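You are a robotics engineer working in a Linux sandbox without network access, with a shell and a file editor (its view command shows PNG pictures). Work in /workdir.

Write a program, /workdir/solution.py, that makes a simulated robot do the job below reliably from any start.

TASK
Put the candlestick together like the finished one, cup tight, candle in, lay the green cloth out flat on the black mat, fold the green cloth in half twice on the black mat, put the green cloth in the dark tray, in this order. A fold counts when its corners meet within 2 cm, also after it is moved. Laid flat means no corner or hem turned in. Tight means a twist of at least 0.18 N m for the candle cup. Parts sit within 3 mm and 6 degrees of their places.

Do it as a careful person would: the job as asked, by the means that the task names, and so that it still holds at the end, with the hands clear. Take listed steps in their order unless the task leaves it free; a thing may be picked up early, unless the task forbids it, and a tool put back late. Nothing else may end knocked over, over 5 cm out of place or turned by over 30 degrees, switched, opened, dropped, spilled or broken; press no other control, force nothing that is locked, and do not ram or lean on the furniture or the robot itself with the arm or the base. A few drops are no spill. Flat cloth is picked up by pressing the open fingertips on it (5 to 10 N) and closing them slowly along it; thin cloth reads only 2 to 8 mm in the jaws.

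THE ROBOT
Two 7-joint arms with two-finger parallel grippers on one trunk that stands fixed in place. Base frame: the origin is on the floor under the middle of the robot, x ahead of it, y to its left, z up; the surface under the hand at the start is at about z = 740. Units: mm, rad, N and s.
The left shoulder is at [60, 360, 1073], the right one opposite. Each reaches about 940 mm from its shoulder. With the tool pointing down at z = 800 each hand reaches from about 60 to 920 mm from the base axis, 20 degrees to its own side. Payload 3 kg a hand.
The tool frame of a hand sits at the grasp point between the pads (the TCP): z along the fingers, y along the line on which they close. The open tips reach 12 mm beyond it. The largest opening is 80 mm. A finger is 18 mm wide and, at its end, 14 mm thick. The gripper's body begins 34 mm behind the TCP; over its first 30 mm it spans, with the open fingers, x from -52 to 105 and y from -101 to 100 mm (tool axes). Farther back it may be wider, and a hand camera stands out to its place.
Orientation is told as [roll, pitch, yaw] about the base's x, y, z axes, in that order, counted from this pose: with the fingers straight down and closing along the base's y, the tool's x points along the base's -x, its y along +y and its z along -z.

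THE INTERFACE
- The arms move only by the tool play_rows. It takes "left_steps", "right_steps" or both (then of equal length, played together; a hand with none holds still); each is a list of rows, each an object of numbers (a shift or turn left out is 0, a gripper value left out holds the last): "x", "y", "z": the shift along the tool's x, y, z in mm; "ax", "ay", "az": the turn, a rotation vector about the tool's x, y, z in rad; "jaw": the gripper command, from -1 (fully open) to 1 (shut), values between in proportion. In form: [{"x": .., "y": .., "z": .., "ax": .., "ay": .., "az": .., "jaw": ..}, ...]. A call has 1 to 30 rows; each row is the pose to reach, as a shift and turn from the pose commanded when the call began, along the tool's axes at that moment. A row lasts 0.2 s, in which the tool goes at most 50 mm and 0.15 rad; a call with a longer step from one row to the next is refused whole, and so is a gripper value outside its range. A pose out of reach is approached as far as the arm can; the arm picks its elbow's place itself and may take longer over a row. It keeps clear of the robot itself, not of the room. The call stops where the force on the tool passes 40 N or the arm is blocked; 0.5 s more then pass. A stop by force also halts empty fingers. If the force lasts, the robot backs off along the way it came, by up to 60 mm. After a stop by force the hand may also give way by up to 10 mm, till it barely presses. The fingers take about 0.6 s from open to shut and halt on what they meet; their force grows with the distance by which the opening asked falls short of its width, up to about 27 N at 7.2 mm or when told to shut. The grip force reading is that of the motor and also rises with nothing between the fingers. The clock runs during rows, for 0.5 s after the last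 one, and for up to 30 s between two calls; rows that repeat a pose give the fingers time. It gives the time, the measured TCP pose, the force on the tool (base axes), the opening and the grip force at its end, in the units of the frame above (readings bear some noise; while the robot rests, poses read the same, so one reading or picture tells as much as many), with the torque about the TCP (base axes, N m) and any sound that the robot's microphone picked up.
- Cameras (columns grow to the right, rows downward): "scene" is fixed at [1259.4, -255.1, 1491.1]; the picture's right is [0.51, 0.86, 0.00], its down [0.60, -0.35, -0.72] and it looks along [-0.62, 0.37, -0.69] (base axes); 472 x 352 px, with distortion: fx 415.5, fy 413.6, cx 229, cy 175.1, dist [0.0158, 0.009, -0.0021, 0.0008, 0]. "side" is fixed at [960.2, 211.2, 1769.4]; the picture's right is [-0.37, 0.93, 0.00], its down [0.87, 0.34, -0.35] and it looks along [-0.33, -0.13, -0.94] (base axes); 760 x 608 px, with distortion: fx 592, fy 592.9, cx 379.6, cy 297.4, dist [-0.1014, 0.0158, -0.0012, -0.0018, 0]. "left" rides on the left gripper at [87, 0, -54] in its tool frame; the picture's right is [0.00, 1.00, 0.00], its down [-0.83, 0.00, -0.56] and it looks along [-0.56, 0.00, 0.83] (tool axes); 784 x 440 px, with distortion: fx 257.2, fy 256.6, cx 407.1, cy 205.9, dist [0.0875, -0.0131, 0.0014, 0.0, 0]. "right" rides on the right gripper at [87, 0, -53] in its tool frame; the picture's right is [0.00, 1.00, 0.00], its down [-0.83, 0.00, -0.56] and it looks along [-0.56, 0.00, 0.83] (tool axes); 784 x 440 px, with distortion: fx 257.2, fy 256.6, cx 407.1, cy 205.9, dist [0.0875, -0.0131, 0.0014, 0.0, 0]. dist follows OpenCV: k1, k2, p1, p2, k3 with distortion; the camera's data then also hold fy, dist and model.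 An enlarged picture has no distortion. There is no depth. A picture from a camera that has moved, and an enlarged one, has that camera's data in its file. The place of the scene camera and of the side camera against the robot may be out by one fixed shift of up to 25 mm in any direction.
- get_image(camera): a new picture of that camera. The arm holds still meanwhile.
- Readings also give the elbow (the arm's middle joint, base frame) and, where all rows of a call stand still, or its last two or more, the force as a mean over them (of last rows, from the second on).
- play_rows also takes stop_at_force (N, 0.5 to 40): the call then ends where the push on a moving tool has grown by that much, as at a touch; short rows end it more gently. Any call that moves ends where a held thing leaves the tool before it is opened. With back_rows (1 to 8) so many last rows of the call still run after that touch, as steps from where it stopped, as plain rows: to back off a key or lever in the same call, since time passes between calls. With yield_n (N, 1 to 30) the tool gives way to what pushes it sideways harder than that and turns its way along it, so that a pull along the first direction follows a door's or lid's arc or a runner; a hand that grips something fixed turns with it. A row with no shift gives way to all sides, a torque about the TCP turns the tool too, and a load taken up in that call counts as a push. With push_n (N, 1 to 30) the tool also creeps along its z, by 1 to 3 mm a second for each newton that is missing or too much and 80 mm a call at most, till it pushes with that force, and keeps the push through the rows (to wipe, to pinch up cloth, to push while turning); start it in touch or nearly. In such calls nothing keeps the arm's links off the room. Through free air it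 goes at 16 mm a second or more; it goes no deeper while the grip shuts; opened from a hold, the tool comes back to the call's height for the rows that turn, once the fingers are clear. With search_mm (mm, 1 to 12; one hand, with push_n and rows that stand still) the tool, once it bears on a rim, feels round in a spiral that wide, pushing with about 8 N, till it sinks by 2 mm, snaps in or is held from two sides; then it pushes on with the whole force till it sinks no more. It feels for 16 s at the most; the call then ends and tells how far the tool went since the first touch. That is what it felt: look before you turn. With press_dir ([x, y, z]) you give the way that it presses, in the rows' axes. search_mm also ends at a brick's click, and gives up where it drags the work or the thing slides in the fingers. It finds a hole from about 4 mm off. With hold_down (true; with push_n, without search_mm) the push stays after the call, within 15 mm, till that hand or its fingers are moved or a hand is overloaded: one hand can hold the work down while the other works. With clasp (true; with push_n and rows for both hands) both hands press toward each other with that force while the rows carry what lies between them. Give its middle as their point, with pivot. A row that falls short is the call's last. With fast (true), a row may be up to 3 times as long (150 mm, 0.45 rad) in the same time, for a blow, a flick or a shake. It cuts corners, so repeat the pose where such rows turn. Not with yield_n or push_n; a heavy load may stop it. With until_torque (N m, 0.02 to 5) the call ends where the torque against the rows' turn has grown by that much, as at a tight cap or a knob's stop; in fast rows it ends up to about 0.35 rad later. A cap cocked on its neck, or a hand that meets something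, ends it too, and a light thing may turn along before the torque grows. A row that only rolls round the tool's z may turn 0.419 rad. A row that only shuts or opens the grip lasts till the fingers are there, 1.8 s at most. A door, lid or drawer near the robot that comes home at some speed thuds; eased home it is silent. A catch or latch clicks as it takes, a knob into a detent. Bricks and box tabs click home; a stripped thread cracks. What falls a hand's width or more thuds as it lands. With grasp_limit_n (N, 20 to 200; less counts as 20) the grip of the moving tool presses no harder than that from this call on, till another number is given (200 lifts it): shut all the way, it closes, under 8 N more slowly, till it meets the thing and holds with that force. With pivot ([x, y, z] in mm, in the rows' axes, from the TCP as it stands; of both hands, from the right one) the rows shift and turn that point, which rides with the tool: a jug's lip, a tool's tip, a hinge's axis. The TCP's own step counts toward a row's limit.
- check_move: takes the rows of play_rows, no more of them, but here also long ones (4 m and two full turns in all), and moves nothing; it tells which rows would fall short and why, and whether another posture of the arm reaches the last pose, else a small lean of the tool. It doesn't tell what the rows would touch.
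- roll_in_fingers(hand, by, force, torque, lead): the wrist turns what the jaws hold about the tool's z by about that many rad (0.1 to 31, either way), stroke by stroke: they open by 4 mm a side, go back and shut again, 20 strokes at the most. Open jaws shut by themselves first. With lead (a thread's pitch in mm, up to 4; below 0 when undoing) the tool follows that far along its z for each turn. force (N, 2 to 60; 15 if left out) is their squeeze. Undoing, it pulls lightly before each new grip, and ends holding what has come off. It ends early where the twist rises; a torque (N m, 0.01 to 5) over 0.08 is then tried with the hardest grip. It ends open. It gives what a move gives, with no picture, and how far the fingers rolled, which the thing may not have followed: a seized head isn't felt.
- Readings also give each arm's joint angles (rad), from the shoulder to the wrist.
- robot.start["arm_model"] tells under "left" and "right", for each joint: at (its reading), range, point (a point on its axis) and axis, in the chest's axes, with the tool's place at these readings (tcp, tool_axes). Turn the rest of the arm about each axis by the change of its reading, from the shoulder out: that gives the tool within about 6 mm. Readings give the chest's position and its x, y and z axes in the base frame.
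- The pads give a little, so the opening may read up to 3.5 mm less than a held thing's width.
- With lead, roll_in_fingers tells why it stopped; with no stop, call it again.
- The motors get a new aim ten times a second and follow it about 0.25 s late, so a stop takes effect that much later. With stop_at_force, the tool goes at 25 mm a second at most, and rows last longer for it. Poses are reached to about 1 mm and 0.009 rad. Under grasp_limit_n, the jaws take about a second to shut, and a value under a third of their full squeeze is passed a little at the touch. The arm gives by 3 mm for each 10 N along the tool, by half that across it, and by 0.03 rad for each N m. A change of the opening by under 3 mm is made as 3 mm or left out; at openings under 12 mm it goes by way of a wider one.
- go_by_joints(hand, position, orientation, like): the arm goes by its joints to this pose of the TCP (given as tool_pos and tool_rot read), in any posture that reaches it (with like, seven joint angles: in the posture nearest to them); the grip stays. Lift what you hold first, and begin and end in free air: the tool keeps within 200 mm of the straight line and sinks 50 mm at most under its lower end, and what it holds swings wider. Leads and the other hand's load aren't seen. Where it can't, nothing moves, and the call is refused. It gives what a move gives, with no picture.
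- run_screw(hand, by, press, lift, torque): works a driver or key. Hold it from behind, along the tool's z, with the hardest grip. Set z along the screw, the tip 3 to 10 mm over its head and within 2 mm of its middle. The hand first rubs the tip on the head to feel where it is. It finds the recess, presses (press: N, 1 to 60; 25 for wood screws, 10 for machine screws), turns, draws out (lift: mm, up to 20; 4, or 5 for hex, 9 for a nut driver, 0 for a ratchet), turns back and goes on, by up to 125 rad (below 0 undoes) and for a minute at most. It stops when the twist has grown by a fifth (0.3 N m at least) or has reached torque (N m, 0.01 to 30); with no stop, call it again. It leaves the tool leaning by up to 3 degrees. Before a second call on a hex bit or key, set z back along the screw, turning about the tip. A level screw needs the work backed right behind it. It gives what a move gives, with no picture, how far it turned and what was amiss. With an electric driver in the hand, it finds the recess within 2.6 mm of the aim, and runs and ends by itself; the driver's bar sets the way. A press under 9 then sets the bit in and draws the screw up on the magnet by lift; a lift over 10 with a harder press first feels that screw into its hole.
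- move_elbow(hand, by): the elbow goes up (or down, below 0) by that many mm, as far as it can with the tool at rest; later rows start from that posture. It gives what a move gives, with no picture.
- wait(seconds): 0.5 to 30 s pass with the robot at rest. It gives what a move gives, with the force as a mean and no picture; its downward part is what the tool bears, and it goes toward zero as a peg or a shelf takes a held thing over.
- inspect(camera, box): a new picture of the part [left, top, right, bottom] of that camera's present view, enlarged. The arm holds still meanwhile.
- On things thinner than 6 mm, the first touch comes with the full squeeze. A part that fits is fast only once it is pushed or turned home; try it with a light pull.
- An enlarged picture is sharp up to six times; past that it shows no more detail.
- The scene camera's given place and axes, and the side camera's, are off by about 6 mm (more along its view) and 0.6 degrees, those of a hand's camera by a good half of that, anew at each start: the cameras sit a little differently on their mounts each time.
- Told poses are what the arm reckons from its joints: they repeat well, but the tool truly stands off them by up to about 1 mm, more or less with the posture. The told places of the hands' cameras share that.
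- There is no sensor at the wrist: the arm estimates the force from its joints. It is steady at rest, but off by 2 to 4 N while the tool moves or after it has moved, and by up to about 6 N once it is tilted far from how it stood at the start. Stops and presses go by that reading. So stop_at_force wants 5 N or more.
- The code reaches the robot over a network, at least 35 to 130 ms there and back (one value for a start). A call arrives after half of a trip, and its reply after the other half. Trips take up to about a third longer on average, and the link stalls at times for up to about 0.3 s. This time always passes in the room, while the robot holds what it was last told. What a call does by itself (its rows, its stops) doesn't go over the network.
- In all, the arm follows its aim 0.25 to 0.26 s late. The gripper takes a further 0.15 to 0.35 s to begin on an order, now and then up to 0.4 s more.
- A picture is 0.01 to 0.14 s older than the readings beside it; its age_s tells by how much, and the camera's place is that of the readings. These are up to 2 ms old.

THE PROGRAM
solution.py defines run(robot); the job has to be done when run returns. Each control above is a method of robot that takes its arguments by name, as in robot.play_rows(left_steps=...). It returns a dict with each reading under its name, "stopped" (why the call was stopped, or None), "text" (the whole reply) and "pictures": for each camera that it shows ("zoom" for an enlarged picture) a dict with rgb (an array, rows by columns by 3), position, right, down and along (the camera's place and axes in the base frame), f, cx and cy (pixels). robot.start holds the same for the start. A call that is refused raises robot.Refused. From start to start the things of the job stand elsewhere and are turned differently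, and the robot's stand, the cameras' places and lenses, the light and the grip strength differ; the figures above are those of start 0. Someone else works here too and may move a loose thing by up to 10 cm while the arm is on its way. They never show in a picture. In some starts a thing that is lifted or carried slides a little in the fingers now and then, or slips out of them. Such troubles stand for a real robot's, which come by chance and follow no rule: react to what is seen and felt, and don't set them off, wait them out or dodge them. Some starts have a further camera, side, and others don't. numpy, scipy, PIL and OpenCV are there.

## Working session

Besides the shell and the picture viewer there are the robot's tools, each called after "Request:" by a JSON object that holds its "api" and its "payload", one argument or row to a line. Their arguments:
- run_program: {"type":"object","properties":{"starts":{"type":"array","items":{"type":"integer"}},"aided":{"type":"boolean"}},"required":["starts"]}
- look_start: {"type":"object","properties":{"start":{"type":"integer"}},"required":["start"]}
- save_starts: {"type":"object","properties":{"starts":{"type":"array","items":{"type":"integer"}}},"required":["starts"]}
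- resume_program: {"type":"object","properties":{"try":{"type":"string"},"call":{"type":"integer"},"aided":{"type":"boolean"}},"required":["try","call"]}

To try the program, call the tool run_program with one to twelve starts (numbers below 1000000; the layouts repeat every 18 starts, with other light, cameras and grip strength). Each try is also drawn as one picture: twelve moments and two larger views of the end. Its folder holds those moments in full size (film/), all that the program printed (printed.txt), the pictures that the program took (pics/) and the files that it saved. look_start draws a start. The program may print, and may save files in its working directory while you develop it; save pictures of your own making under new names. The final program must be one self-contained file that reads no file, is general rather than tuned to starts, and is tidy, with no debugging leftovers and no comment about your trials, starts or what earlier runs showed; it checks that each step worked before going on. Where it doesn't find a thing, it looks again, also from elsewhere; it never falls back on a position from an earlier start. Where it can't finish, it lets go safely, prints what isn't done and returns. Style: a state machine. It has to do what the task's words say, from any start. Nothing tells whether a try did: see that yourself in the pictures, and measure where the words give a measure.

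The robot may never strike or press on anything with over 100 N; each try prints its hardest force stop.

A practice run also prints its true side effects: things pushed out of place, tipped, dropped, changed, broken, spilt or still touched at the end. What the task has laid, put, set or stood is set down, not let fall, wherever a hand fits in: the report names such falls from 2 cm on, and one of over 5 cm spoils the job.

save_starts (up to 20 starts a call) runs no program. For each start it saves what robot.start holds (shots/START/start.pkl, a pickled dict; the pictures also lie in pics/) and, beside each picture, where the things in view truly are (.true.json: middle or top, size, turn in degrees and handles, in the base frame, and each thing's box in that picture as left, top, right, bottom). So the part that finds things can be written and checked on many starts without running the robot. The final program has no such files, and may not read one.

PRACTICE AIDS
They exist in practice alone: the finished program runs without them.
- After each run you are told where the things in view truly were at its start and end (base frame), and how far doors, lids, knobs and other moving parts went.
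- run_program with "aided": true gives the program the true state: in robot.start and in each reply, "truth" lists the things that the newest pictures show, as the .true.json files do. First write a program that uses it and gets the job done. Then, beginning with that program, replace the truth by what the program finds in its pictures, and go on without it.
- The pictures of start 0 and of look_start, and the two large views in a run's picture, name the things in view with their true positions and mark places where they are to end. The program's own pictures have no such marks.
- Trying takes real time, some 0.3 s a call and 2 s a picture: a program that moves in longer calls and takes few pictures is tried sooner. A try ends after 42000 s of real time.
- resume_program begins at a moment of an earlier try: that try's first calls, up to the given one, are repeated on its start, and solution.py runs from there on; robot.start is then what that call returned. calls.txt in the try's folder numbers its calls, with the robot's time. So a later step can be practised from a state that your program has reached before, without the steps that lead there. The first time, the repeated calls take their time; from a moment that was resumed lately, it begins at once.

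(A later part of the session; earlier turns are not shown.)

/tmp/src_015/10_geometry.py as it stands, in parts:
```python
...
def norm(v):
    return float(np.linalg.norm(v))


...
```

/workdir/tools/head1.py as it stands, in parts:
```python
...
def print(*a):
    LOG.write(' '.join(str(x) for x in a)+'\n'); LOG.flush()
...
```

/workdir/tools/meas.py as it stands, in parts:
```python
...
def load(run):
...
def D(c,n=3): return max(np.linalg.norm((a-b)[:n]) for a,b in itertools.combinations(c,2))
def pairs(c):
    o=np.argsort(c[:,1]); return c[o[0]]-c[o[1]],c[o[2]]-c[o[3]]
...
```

View /workdir/view/a.png

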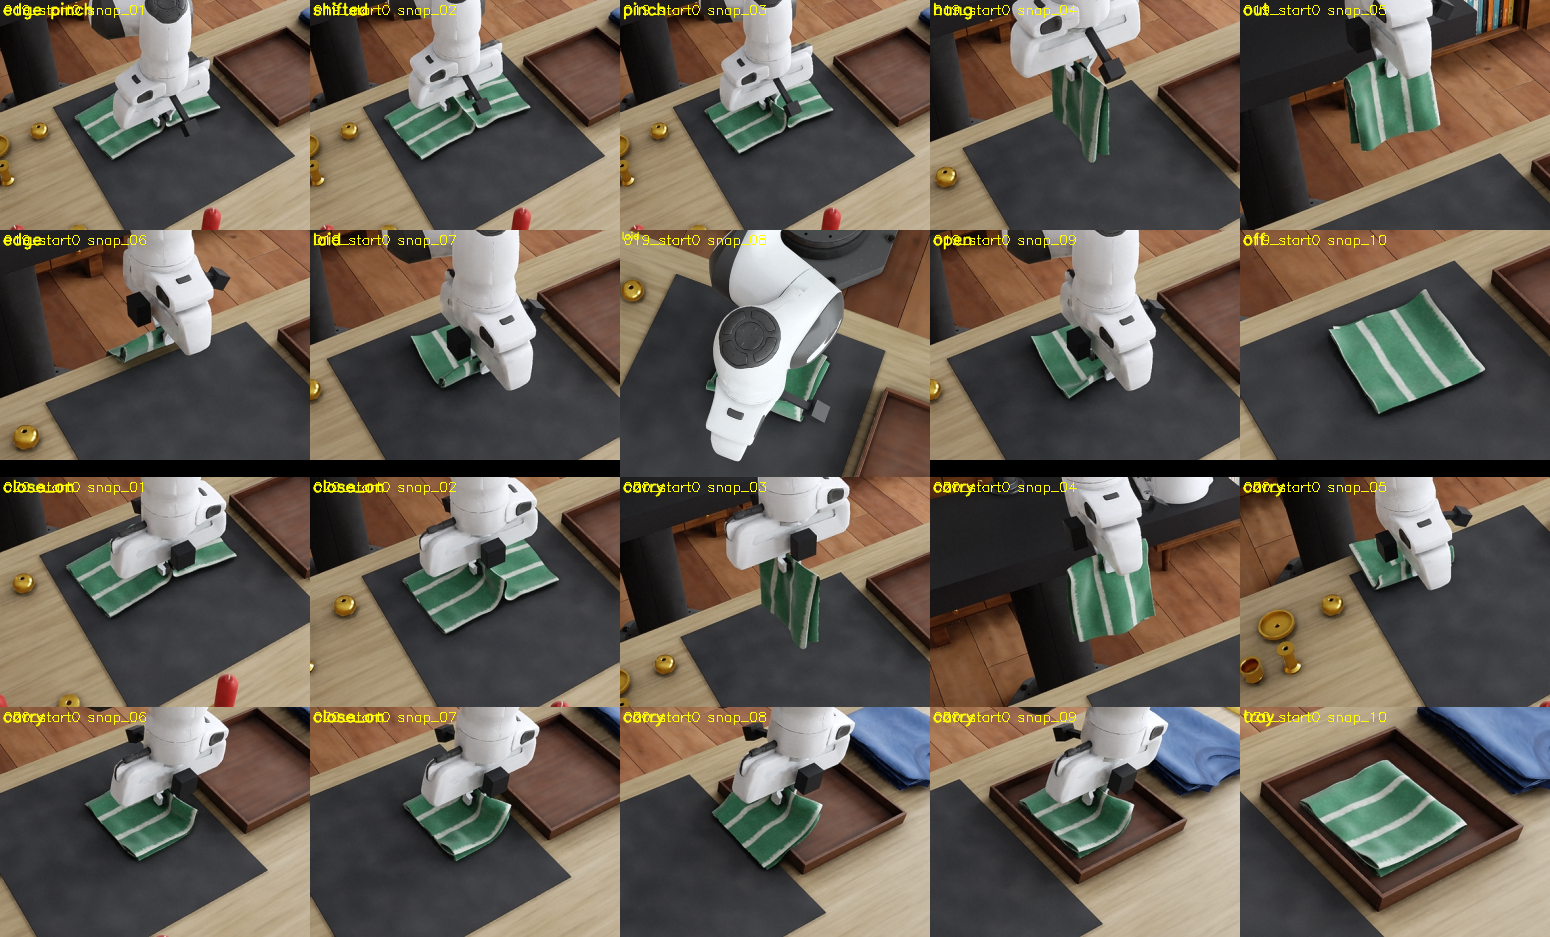

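```bash
cd /workdir; cat > /tmp/a.py <<'EOF'
import sys; sys.path.insert(0,'/workdir/tools')
from meas import *
def kabsch_res(c):
    I=np.array([[-1,-1],[1,-1],[1,1],[-1,1.]])*146; best=None
    for S in (I,I[::-1]):
        for drop in range(4):
            k=[i for i in range(4) if i!=drop]; a=S[k]-S[k].mean(0); b=c[k,:2]-c[k,:2].mean(0)
            th=np.arctan2((a[:,0]*b[:,1]-a[:,1]*b[:,0]).sum(),(a*b).sum()); R=np.array([[np.cos(th),-np.sin(th)],[np.sin(th),np.cos(th)]])
            r=np.linalg.norm((S-S[k].mean(0))@R.T+c[k,:2].mean(0)-c[:,:2],axis=1)
            if best is None or r[k].sum()<best[0]: best=(r[k].sum(),r)
    return best[1]
for k,ev in load('021').items():
    ms=[m for m in ev if not isinstance(m,str)]
    for i,m in enumerate(ms):
        if m['label']=='fold_first':
            p=ms[i-1]; c0=np.array(p['corners']); c=np.array(m['corners']); pos=''.join('NF'[int(q[0]>760)]+'RL'[int(q[1]>90)]+' ' for q in c0)
            a,b=pairs(c); o=np.argsort(c[:,1])
            def dd(i,j):
                if c0[i,0]>c0[j,0]: i,j=j,i
                return f'{i}-{j}:{(c[i]-c[j]).astype(int)}'
            s=f"{k}/{m['shot']} {pos} res{kabsch_res(c0)} z{c0[:,2]-742} -> m{m['misfit']:.0f} {dd(o[0],o[1])} {dd(o[2],o[3])}"
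            f2=next((q for q in ms[i+1:i+3] if q['label']=='fold_second'),None)
            if f2: c2=np.array(f2['corners']); s+=f" => D{D(c2):.0f} "+' '.join(str((q-np.median(c2,0))[:2].astype(int)) for q in c2)
            print(s)
EOF
python /tmp/a.py;  timeout 300 python tools/pics.py 021 "m['label']=='fold_first'" 260 6 175
```

```text
12/6 NL NR FR FL  res[1. 7. 2. 2.] z[ 9. 15.  1.  9.] -> m2 1-2:[ 0  9 17] 0-3:[-4  1  9] => D65 [-13  13] [47  0] [ 3 -6] [-3  0]
12/32 FL NL NR FR  res[ 1. 18.  7.  7.] z[15. 18.  1. 19.] -> m13 2-3:[-3 -2  0] 1-0:[ -3 -16  19] => D27 [ 4 -8] [-4 10] [-11   7] [12 -7]
15/6 FR FL NL NR  res[5. 1. 1. 2.] z[ 4. 19.  1.  1.] -> m22 3-0:[-4 -8  0] 2-1:[-30 -14   0]
15/25 FR FL NL NR  res[ 5. 16.  1.  5.] z[15. 21.  1.  1.] -> m7 3-0:[-3  8  0] 2-1:[-2  3  1] => D43 [ 3 -8] [-3  1] [-14   5] [28 -1]
15/36 FR FL NL NR  res[ 7. 16.  1.  6.] z[16. 19.  1.  1.] -> m10 3-0:[-1  9  3] 2-1:[-5  1  0] => D26 [ 0 -9] [12 -7] [0 7] [-8  8]
17/6 NR FR FL NL  res[1. 1. 1. 3.] z[8. 5. 1. 5.] -> m4 0-1:[-3  3 10] 3-2:[-4 -2  5] => D12 [-1  1] [ 1 -1] [ 3 -2] [-1  2]
18/8 NR FR FL NL  res[ 2. 19.  1.  3.] z[ 4. 22.  1.  5.] -> m17 0-1:[ 15 -13   8] 3-2:[ -6 -10   6]
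18/18 NR FR FL NL  res[2. 7. 2. 3.] z[ 1. 16. 14.  1.] -> m7 0-1:[ 0 -4  1] 3-2:[-3 -9  1] => D10 [ 0 -2] [1 0] [0 0] [-2  6]
18/37 NR NL FL FR  res[1. 2. 1. 9.] z[ 1.  1. 11.  7.] -> m3 0-3:[-8 -2  3] 1-2:[-3 -7 -1] => D20 [-13   5] [4 3] [-4 -3] [ 5 -4]
19/6 FR NR NL FL  res[1. 1. 1. 5.] z[1. 1. 7. 1.] -> m13 1-0:[-15   8  -4] 2-3:[-3  6  8]
19/13 NR NL FL FR  res[2. 7. 3. 2.] z[1. 1. 6. 2.] -> m10 0-3:[-4 -6  1] 1-2:[ -7 -13   1] => D29 [-3  0] [-5 23] [ 7 -2] [3 0]
19/28 NL FL FR NR  res[ 2. 10.  2.  2.] z[ 1. 11.  7.  1.] -> m8 3-2:[-4 12  2] 0-1:[-3  4 -1] => D42 [-25  18] [-1 -6] [  2 -11] [1 6]
19/35 NL NR FR FL  res[ 1.  2.  2. 11.] z[17. 13.  3. 13.] -> m5 1-2:[-2  6 12] 0-3:[ 7  4 20] => D43 [-22  16] [14  4] [ 0 -7] [ 0 -4]
21/12 NR FR FL NL  res[ 1. 16.  1.  2.] z[ 6. 18.  1. 16.] -> m18 0-1:[ 16 -13   6] 3-2:[-13 -19  15]
21/22 NL NR FR FL  res[ 2.  2.  1. 11.] z[ 2.  7. 18. 18.] -> m4 1-2:[-4  5  9] 0-3:[-5  3  2] => D38 [-14   5] [21 -1] [ 3 -7] [-3  1]
21/34 FR FL NL NR  res[ 1.  4.  3. 12.] z[15. 15.  7. 16.] -> m5 3-0:[ 7  9 20] 2-1:[-1  3 11] => D32 [-1 -4] [ 1 -1] [-12   4] [12  1]
22/8 NR FR FL NL  res[2. 3. 1. 6.] z[ 5. 16. 13.  9.] -> m5 0-1:[-2 -2  4] 3-2:[-2 -6 10] => D129 [-33  39] [ 69 -39] [  2 -46] [-2 43]
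22/33 NL FL FR NR  res[ 2. 28. 15. 13.] z[1. 9. 6. 1.] -> m10 3-2:[-18  -1   1] 0-1:[-33   2  -5] => D44 [-22  11] [20  1] [10 -2] [-10  -1]
```

View /workdir/view/a.png

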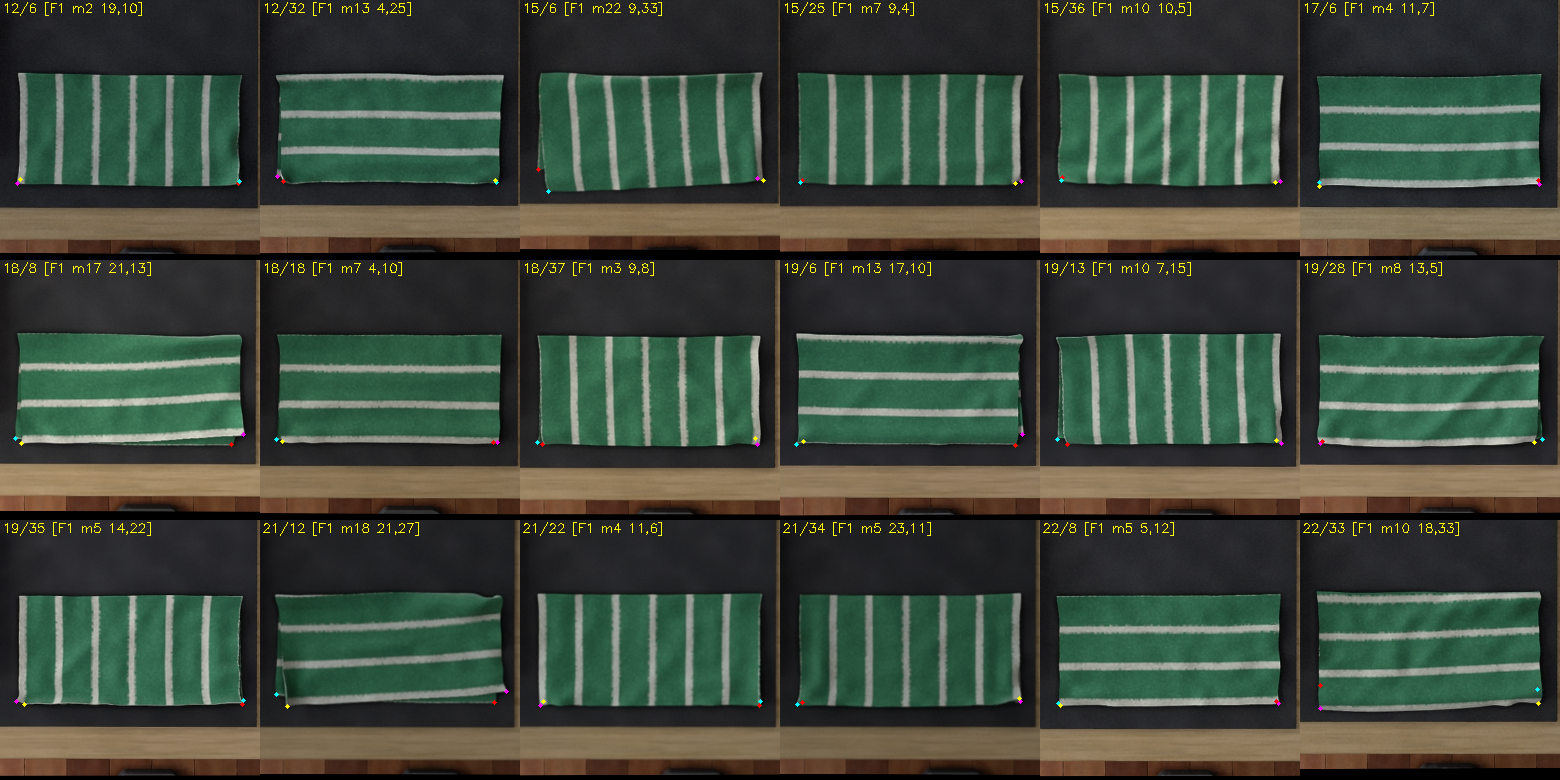

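```bash
cd /workdir; timeout 100 python tools/meas.py 021 | cut -c1-420; timeout 300 python tools/pics.py 021 "m['shot']<=6 and m['folds']==0 and l!='smooth' and (m['shot']>1 or k==12)" 195 8 215
```

```text
12 ju20 tr45 aw59 to98(m11 s278) sm98(m7 s287) [F1 m2 19,10] [sm m2 16,9] <F2 m22 D62/65> <sm m22 D62/65>
     un28 tr39 aw70 aw99(m17 s281) sm100(m13 s282) to96(m28 s261) sm98(m33 s268) aw97(m27 s264) aw97(m18 s272) sm98(m15 s271) to97(m21 s263) sm95(m19 s264) !spread:slipp se40 aw72 aw97(m16 s270) sm97(m17 s269) to96(m23 s264) sm96(m20 s268) aw96(m17 s266) sm96(m11 s273) to93(m24 s254) sm95(m7 s278) [F1 m13 4,25] [sm m13 5,24] <F2 m29 D27/27> <sm m28 D27/27>
     un18 tr28 tr31 aw60 aw84
15 ju20 tr35 aw51 to97(m10 s280) sm99(m7 s288) [F1 m22 9,33] [sm m22 9,33]
     un34 aw52 aw65 to95(m28 s269) aw98(m11 s282) to99(m19 s262) sm99(m24 s266) aw99(m22 s270) sm99(m16 s275) to99(m18 s272) sm99(m16 s273) aw100(m16 s282) sm100(m16 s282) to99(m15 s262) sm100(m28 s264) aw97(m17 s268) sm96(m11 s278) [F1 m7 9,4] [sm m8 8,4] <F2 m25 D43/43> <sm m27 D43/43>
     un25 tr32 aw50 tr42 aw49 aw95(m14 s275) sm96(m10 s279) [F1 m10 10,5] [sm m10 8,4] <F2 m12 D26/26> <sm m12 D24/24> <st m11 D23/23> <sm m12 D23/23>
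17 ju20 tr45 to74 aw100(m6 s291) sm100(m5 s290) [F1 m4 11,7] [sm m4 11,7] <F2 m5 D6/12> <sm m6 D6/12> <st m10 D4/15> <sm m9 D4/14>
     un19 tr32 aw42 tr45 aw73 aw86 aw78 aw87 aw86 aw88 aw86 aw87 aw85 aw87 aw86 aw86 aw85 aw88 aw86 aw88 aw86 aw86 aw86 aw85 aw86 aw86
18 ju20 tr43 aw73 to99(m18 s271) sm99(m11 s266) aw98(m8 s278) sm98(m6 s279) [F1 m17 21,13] [sm m15 21,13]
     un29 tr35 aw72 to98(m22 s265) sm98(m19 s265) aw98(m5 s286) to97(m12 s282) sm98(m11 s286) [F1 m7 4,10] [sm m7 4,10] <F2 m9 D9/10> <sm m9 D8/9> <st m14 D6/8> <sm m16 D6/8>
     un21 tr30 aw31 aw21 tr32 !spread:slipp se31 aw47 aw47 aw87 to95(m20 s253) sm94(m16 s259) aw97(m5 s284) sm98(m6 s284) [F1 m3 9,8] [sm m4 9,8] <F2 m14 D20/20> <sm m14 D21/21> <st m23 D28/28> <sm m22 D28/28>
19 ju20 tr38 aw72 to98(m4 s290) sm99(m4 s292) [F1 m13 17,10] [sm m14 19,10]
     un23 tr43 aw63 to97(m9 s282) sm98(m8 s287) [F1 m10 7,15] [sm m12 7,14] <F2 m5 D29/29> <sm m6 D29/29> <st m7 D24/24> <sm m8 D24/24>
     un23 tr41 aw47 aw58 aw63 !spread:close se63 aw67 aw99(m13 s283) sm99(m10 s285) [F1 m8 13,5] [sm m7 11,6] <F2 m43 D40/42>
     un28 tr41 to95(m13 s265) sm97(m5 s281) [F1 m5 14,22] [sm m6 14,20] <F2 m29 D39/43> <sm m29 D39/43>
     un25 tr36 !spread:close se37
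20 ju20 tr29 aw83 aw83 aw85 aw84 aw83 aw83 aw82 aw83 aw82 aw84 aw82 aw84 aw82 aw83 aw82 aw85 aw83 aw84 aw82 aw84 aw82 aw83 aw83 aw84 aw82 aw84 aw82 aw85 aw82
21 ju20 tr40 aw55 !spread:close se55 tr32 aw52 tr35 aw77 aw88 to89 sm99(m6 s277) [F1 m18 21,27] [sm m20 22,27]
     un30 !spread:slipp se55 aw73 aw98(m11 s282) to99(m15 s269) sm100(m21 s270) aw100(m14 s273) sm100(m12 s285) [F1 m4 11,6] [sm m4 12,5] <F2 m18 D36/38> <sm m18 D36/38>
     un18 tr20 tr27 aw42 aw77 to93(m34 s236) aw96(m10 s273) sm96(m3 s280) [F1 m5 23,11] [sm m4 22,9] <F2 m10 D24/32> <sm m10 D22/30> <st m8 D17/28> <sm m8 D17/28>
22 ju20 tr40 aw74 !spread:slipp se31 aw86 to97(m8 s282) sm98(m6 s288) [F1 m5 5,12] [sm m5 5,10] <F2 m77 D129/129>
     un29 aw27 tr31 aw48 tr36 aw69 aw88 !spread:slipp se37 aw74 to96(m36 s279) aw96(m36 s272) to95(m32 s273) aw96(m21 s281) sm98(m12 s285) to94(m11 s264) aw95(m24 s258) to95(m25 s255) sm96(m29 s273) aw96(m21 s276) sm98(m14 s284) to93(m13 s260) sm93(m13 s262) [F1 m10 18,33] [sm m11 19,35] <F2 m20 D43/44> <sm m16 D44/45>
     un27
```

View /workdir/view/a.png

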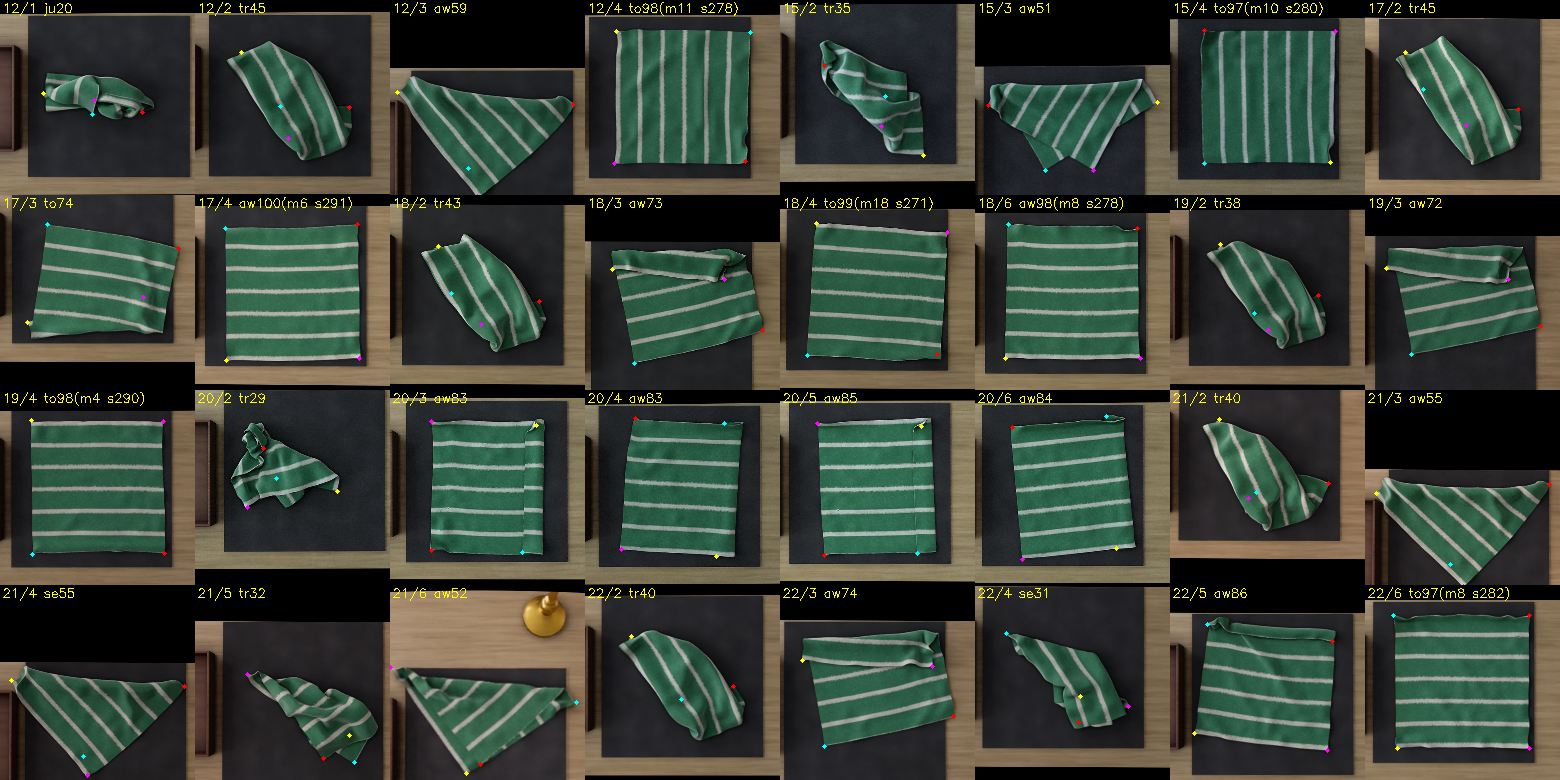

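```bash
cd /workdir; cat >> tools/meas.py <<'EOF'
def residuals(c):
    """each true corner's distance from the square fitted to the best three"""
    I=np.array([[-1,-1],[1,-1],[1,1],[-1,1.]])*146; best=None
    for S in (I,I[::-1]):
        for drop in range(4):
            k=[i for i in range(4) if i!=drop]; a=S[k]-S[k].mean(0); b=c[k,:2]-c[k,:2].mean(0)
            th=np.arctan2((a[:,0]*b[:,1]-a[:,1]*b[:,0]).sum(),(a*b).sum()); R=np.array([[np.cos(th),-np.sin(th)],[np.sin(th),np.cos(th)]])
            r=np.linalg.norm((S-S[k].mean(0))@R.T+c[k,:2].mean(0)-c[:,:2],axis=1)
            if best is None or r[k].sum()<best[0]: best=(r[k].sum(),r)
    return best[1]
def by_place(m):
    """(corner number, residual, height, gap) for NR FR FL NL"""
    c=np.array(m['corners']); r=residuals(c); out=[]
    for p,g in zip(m['pts'],m['gaps']):
        i=int(np.argmin(np.linalg.norm(c[:,:2]-p,axis=1))); out.append((i,r[i],c[i,2]-742,g))
    return out
EOF
cat > /tmp/a.py <<'EOF'
import sys; sys.path.insert(0,'/workdir/tools')
from meas import *
for k,ev in load('021').items():
    ms=[m for m in ev if not isinstance(m,str)]
    for i,m in enumerate(ms):
        if m['folds']==0 and (m['open'] or 0)>0.88 and m['label']!='smooth' and k not in (20,):
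            n=ms[i+1] if i+1<len(ms) and ms[i+1]['label']=='smooth' else None
            a=by_place(m); b=by_place(n) if n else None
            print(f"{k}/{m['shot']:<2} {m['label'][:2]} "+' | '.join(f"c{x[0]} r{x[1]:2.0f} z{x[2]:2.0f} g{x[3]:2.0f}"+(f">{b[j][1]:2.0f},{b[j][2]:2.0f},{b[j][3]:2.0f}" if b else ' '*9) for j,x in enumerate(a)))
EOF
python /tmp/a.py
```

```text
12/4  to c1 r21 z28 g 1> 7,15,-1 | c2 r 2 z 1 g 1> 2, 1, 2 | c3 r 3 z 9 g 2> 2, 9, 3 | c0 r 2 z10 g-1> 1, 9,-2
12/13 aw c3 r 2 z 1 g 5> 1, 1, 4 | c2 r 1 z11 g-2> 3, 8,-2 | c1 r12 z 1 g10>11, 1, 8 | c0 r 2 z 1 g 3> 2, 1, 3
12/15 to c3 r12 z 1 g-0>18, 1,15 | c2 r10 z 7 g-3>11, 5,-0 | c1 r41 z 1 g17>42, 1,21 | c0 r 1 z 1 g-6> 8, 1, 0
12/17 aw c2 r13 z 1 g 2          | c3 r19 z19 g 8          | c0 r 6 z16 g 2          | c1 r41 z16 g17         
12/18 aw c3 r 4 z 1 g 2> 3, 1, 2 | c2 r 4 z11 g-2> 2,12,-2 | c1 r26 z 1 g11>25, 1,10 | c0 r 2 z 1 g 4> 2, 1, 4
12/20 to c3 r34 z 1 g 2>34, 1, 4 | c2 r 7 z11 g-1> 8, 9,-2 | c1 r15 z 1 g13>14, 1,12 | c0 r 7 z 1 g-2> 7, 1, 6
12/24 aw c3 r 4 z 1 g 5> 3, 1, 6 | c2 r 4 z12 g-3> 4,12,-4 | c1 r28 z 1 g10>26, 1,11 | c0 r 1 z 1 g 2> 1, 1, 2
12/26 to c3 r16 z 1 g 1>15, 1, 1 | c2 r13 z12 g-2>11, 8,-3 | c1 r34 z 1 g14>31, 1,13 | c0 r 5 z 1 g 2> 7, 1, 2
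12/28 aw c2 r 8 z 1 g 1> 4, 1, 2 | c3 r11 z20 g 0>24,20,-0 | c0 r 3 z15 g-1> 7,14,-1 | c1 r34 z14 g11>11,21, 7
12/30 to c2 r10 z 5 g-0> 7, 1, 1 | c3 r38 z20 g 0> 7,19, 1 | c0 r10 z15 g-1> 1,15,-1 | c1 r13 z17 g 7>18,18, 4
15/4  to c3 r 7 z 1 g 5> 2, 1, 4 | c0 r 1 z 4 g 1> 5, 4,-0 | c1 r16 z29 g 3> 1,19,-2 | c2 r 6 z 1 g 6> 1, 1, 4
15/11 to c3 r16 z 1 g-2          | c0 r 7 z10 g-2          | c1 r34 z17 g10          | c2 r 9 z 1 g 2         
15/12 aw c0 r 0 z-1 g 3          | c3 r10 z10 g 3          | c2 r 5 z16 g-0          | c1 r 4 z 1 g 7         
15/13 to c0 r 1 z 1 g 4> 2, 1, 4 | c3 r 3 z11 g 2> 4, 6, 3 | c2 r 3 z16 g-1> 2,14,-1 | c1 r33 z 1 g12>30, 1,15
15/15 aw c3 r 6 z 1 g 7> 4, 1, 6 | c0 r 5 z17 g-2> 3,16,-3 | c1 r31 z 9 g14>26, 9,10 | c2 r 1 z 1 g 1> 1, 1, 0
15/17 to c3 r 6 z 1 g 8> 3, 1, 5 | c0 r 3 z16 g-3> 3,16,-2 | c1 r26 z10 g11>23,10,10 | c2 r 4 z 1 g 3> 0, 1, 2
15/19 aw c0 r 1 z 1 g 1> 2, 1, 0 | c3 r13 z10 g10>12, 9,10 | c2 r 5 z15 g 2> 3,13, 1 | c1 r 5 z 1 g 5> 4, 1, 5
15/21 to c0 r 4 z 1 g 2> 4, 1, 2 | c3 r 6 z 9 g10> 6, 9, 9 | c2 r 2 z14 g 1> 3,12, 1 | c1 r34 z 1 g 6>33, 1,18
15/23 aw c3 r 8 z 1 g10> 5, 1, 6 | c0 r 8 z16 g-2> 5,15,-2 | c1 r28 z14 g10>16,21, 7 | c2 r 1 z 1 g 2> 1, 1, 2
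15/34 aw c3 r 9 z 1 g 9> 6, 1, 6 | c0 r 8 z16 g 1> 7,16,-1 | c1 r20 z19 g 6>16,19, 4 | c2 r 2 z 1 g 3> 1, 1, 3
17/4  aw c0 r 1 z 9 g 0> 1, 8,-1 | c1 r 1 z 5 g 2> 1, 5, 1 | c2 r 1 z 1 g 3> 1, 1, 3 | c3 r 2 z 5 g-0> 3, 5, 0
18/4  to c1 r21 z 1 g-4>27, 1, 4 | c0 r 1 z 4 g-0> 0,-1, 3 | c3 r 1 z 1 g 5> 1, 1, 4 | c2 r 1 z 4 g 1> 1, 4, 1
18/6  aw c0 r 2 z 4 g-0> 2, 4,-1 | c1 r20 z23 g 2>19,22, 2 | c2 r 1 z 1 g 2> 1, 1, 1 | c3 r 3 z 6 g 2> 3, 5, 2
18/13 to c1 r27 z 1 g-5>27, 1,-1 | c0 r 1 z 3 g 1> 1, 2, 2 | c3 r 0 z 1 g 3> 1, 1, 2 | c2 r 1 z 1 g 3> 0, 1, 3
18/15 aw c0 r 1 z 6 g-1          | c1 r 6 z19 g 3          | c2 r 4 z15 g-0          | c3 r 3 z 2 g 3         
18/16 to c0 r 5 z 1 g 4> 2, 1, 4 | c1 r 4 z19 g 2> 7,16, 2 | c2 r 3 z16 g-1> 2,14, 0 | c3 r13 z 2 g 8> 3, 1, 7
18/33 to c3 r 6 z 2 g 4> 9, 6, 0 | c0 r12 z16 g-2> 1,11,-3 | c1 r35 z18 g 6>10,16, 1 | c2 r10 z 1 g-4>27, 1,-2
18/35 aw c0 r 1 z 1 g 2> 1, 1, 2 | c3 r 9 z 7 g 1> 9, 7, 1 | c2 r 2 z11 g 1> 1,11, 1 | c1 r 3 z 1 g 2> 2, 1, 2
19/4  to c1 r 1 z 1 g 1> 1, 1, 2 | c0 r 1 z 1 g 1> 1, 1, 2 | c3 r 4 z 1 g 2> 5, 1, 2 | c2 r 2 z10 g 2> 1, 7, 3
19/11 to c0 r 4 z 1 g 5> 2, 1, 5 | c3 r 4 z 2 g 2> 2, 2, 2 | c2 r 0 z 6 g-1> 3, 6,-1 | c1 r10 z 1 g 5> 7, 1, 5
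19/26 aw c3 r 4 z 1 g 8> 2, 1, 6 | c2 r 2 z 7 g-5> 2, 7,-4 | c1 r13 z13 g 8>10,11, 3 | c0 r 2 z 1 g 1> 2, 1, 0
19/33 to c1 r 7 z16 g-2> 2,13, 0 | c2 r 1 z 8 g-0> 2, 3, 2 | c3 r 7 z14 g 2>11,13, 2 | c0 r23 z15 g-0> 1,17, 2
21/10 to c0 r12 z 8 g 1> 1, 6, 1 | c1 r17 z18 g 3>16,18, 4 | c2 r42 z19 g-1> 1, 1, 4 | c3 r24 z12 g 3> 2,16,-0
21/17 aw c2 r 4 z 1 g 1          | c1 r 3 z 1 g 1          | c0 r11 z24 g 1          | c3 r 4 z 1 g 7         
21/18 to c2 r 2 z 1 g 0> 3, 1,-0 | c1 r 2 z 1 g 1> 2, 1, 0 | c0 r 2 z18 g-0> 1, 9,-0 | c3 r26 z 1 g10>27, 1,13
21/20 aw c1 r 2 z 7 g-1> 2, 7,-1 | c2 r 1 z18 g-6> 1,18,-5 | c3 r22 z14 g 8>11,18, 7 | c0 r 1 z 3 g 1> 2, 2, 1
21/31 to c0 r 5 z 1 g 2          | c3 r 7 z 1 g 5          | c2 r54 z 1 g-4          | c1 r 4 z 1 g 4         
21/32 aw c3 r20 z21 g 6>12,16, 2 | c0 r 1 z16 g-6> 1,15,-5 | c1 r 5 z16 g-0> 4,15, 0 | c2 r 4 z 8 g-3> 3, 7,-2
22/6  to c0 r 5 z10 g 2> 2, 5, 3 | c1 r 6 z23 g-2> 3,16,-2 | c2 r 3 z19 g-6> 1,13,-3 | c3 r12 z14 g-0> 6, 9, 0
22/20 to c3 r18 z 1 g23          | c2 r 3 z 9 g-3          | c1 r 4 z11 g-3          | c0 r 3 z 1 g 2         
22/21 aw c2 r 1 z 2 g 3          | c3 r26 z20 g23          | c0 r 6 z15 g-0          | c1 r 5 z 8 g-4         
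22/22 to c2 r 1 z 7 g-4          | c3 r24 z20 g20          | c0 r 5 z15 g 0          | c1 r 6 z 7 g 3         
22/23 aw c3 r 8 z 6 g13> 3, 3, 7 | c2 r 5 z10 g-8> 2,10,-8 | c1 r17 z12 g 5>10, 8, 4 | c0 r 4 z 1 g 2> 4, 1, 3
22/25 to c3 r33 z 1 g 7          | c2 r 4 z 7 g-4          | c1 r 6 z16 g 4          | c0 r 4 z 1 g-4         
22/26 aw c2 r 1 z 1 g 1          | c3 r44 z19 g15          | c0 r 5 z15 g-1          | c1 r 7 z 8 g 2         
22/27 to c2 r 2 z 9 g-7> 3, 1, 2 | c3 r44 z22 g16>23,25, 6 | c0 r 9 z14 g-1> 9,14,-1 | c1 r11 z 1 g14>12, 1,18
22/29 aw c3 r 6 z 3 g 6> 5, 2, 6 | c2 r 5 z 9 g-4> 4, 9,-5 | c1 r22 z11 g13>12, 5, 9 | c0 r 3 z 1 g 2> 4, 1, 2
22/31 to c3 r13 z 1 g 4>13, 1, 5 | c2 r15 z 8 g-2>15, 6,-2 | c1 r31 z11 g 8>28, 9, 5 | c0 r 2 z 1 g 2> 2, 1, 2
```

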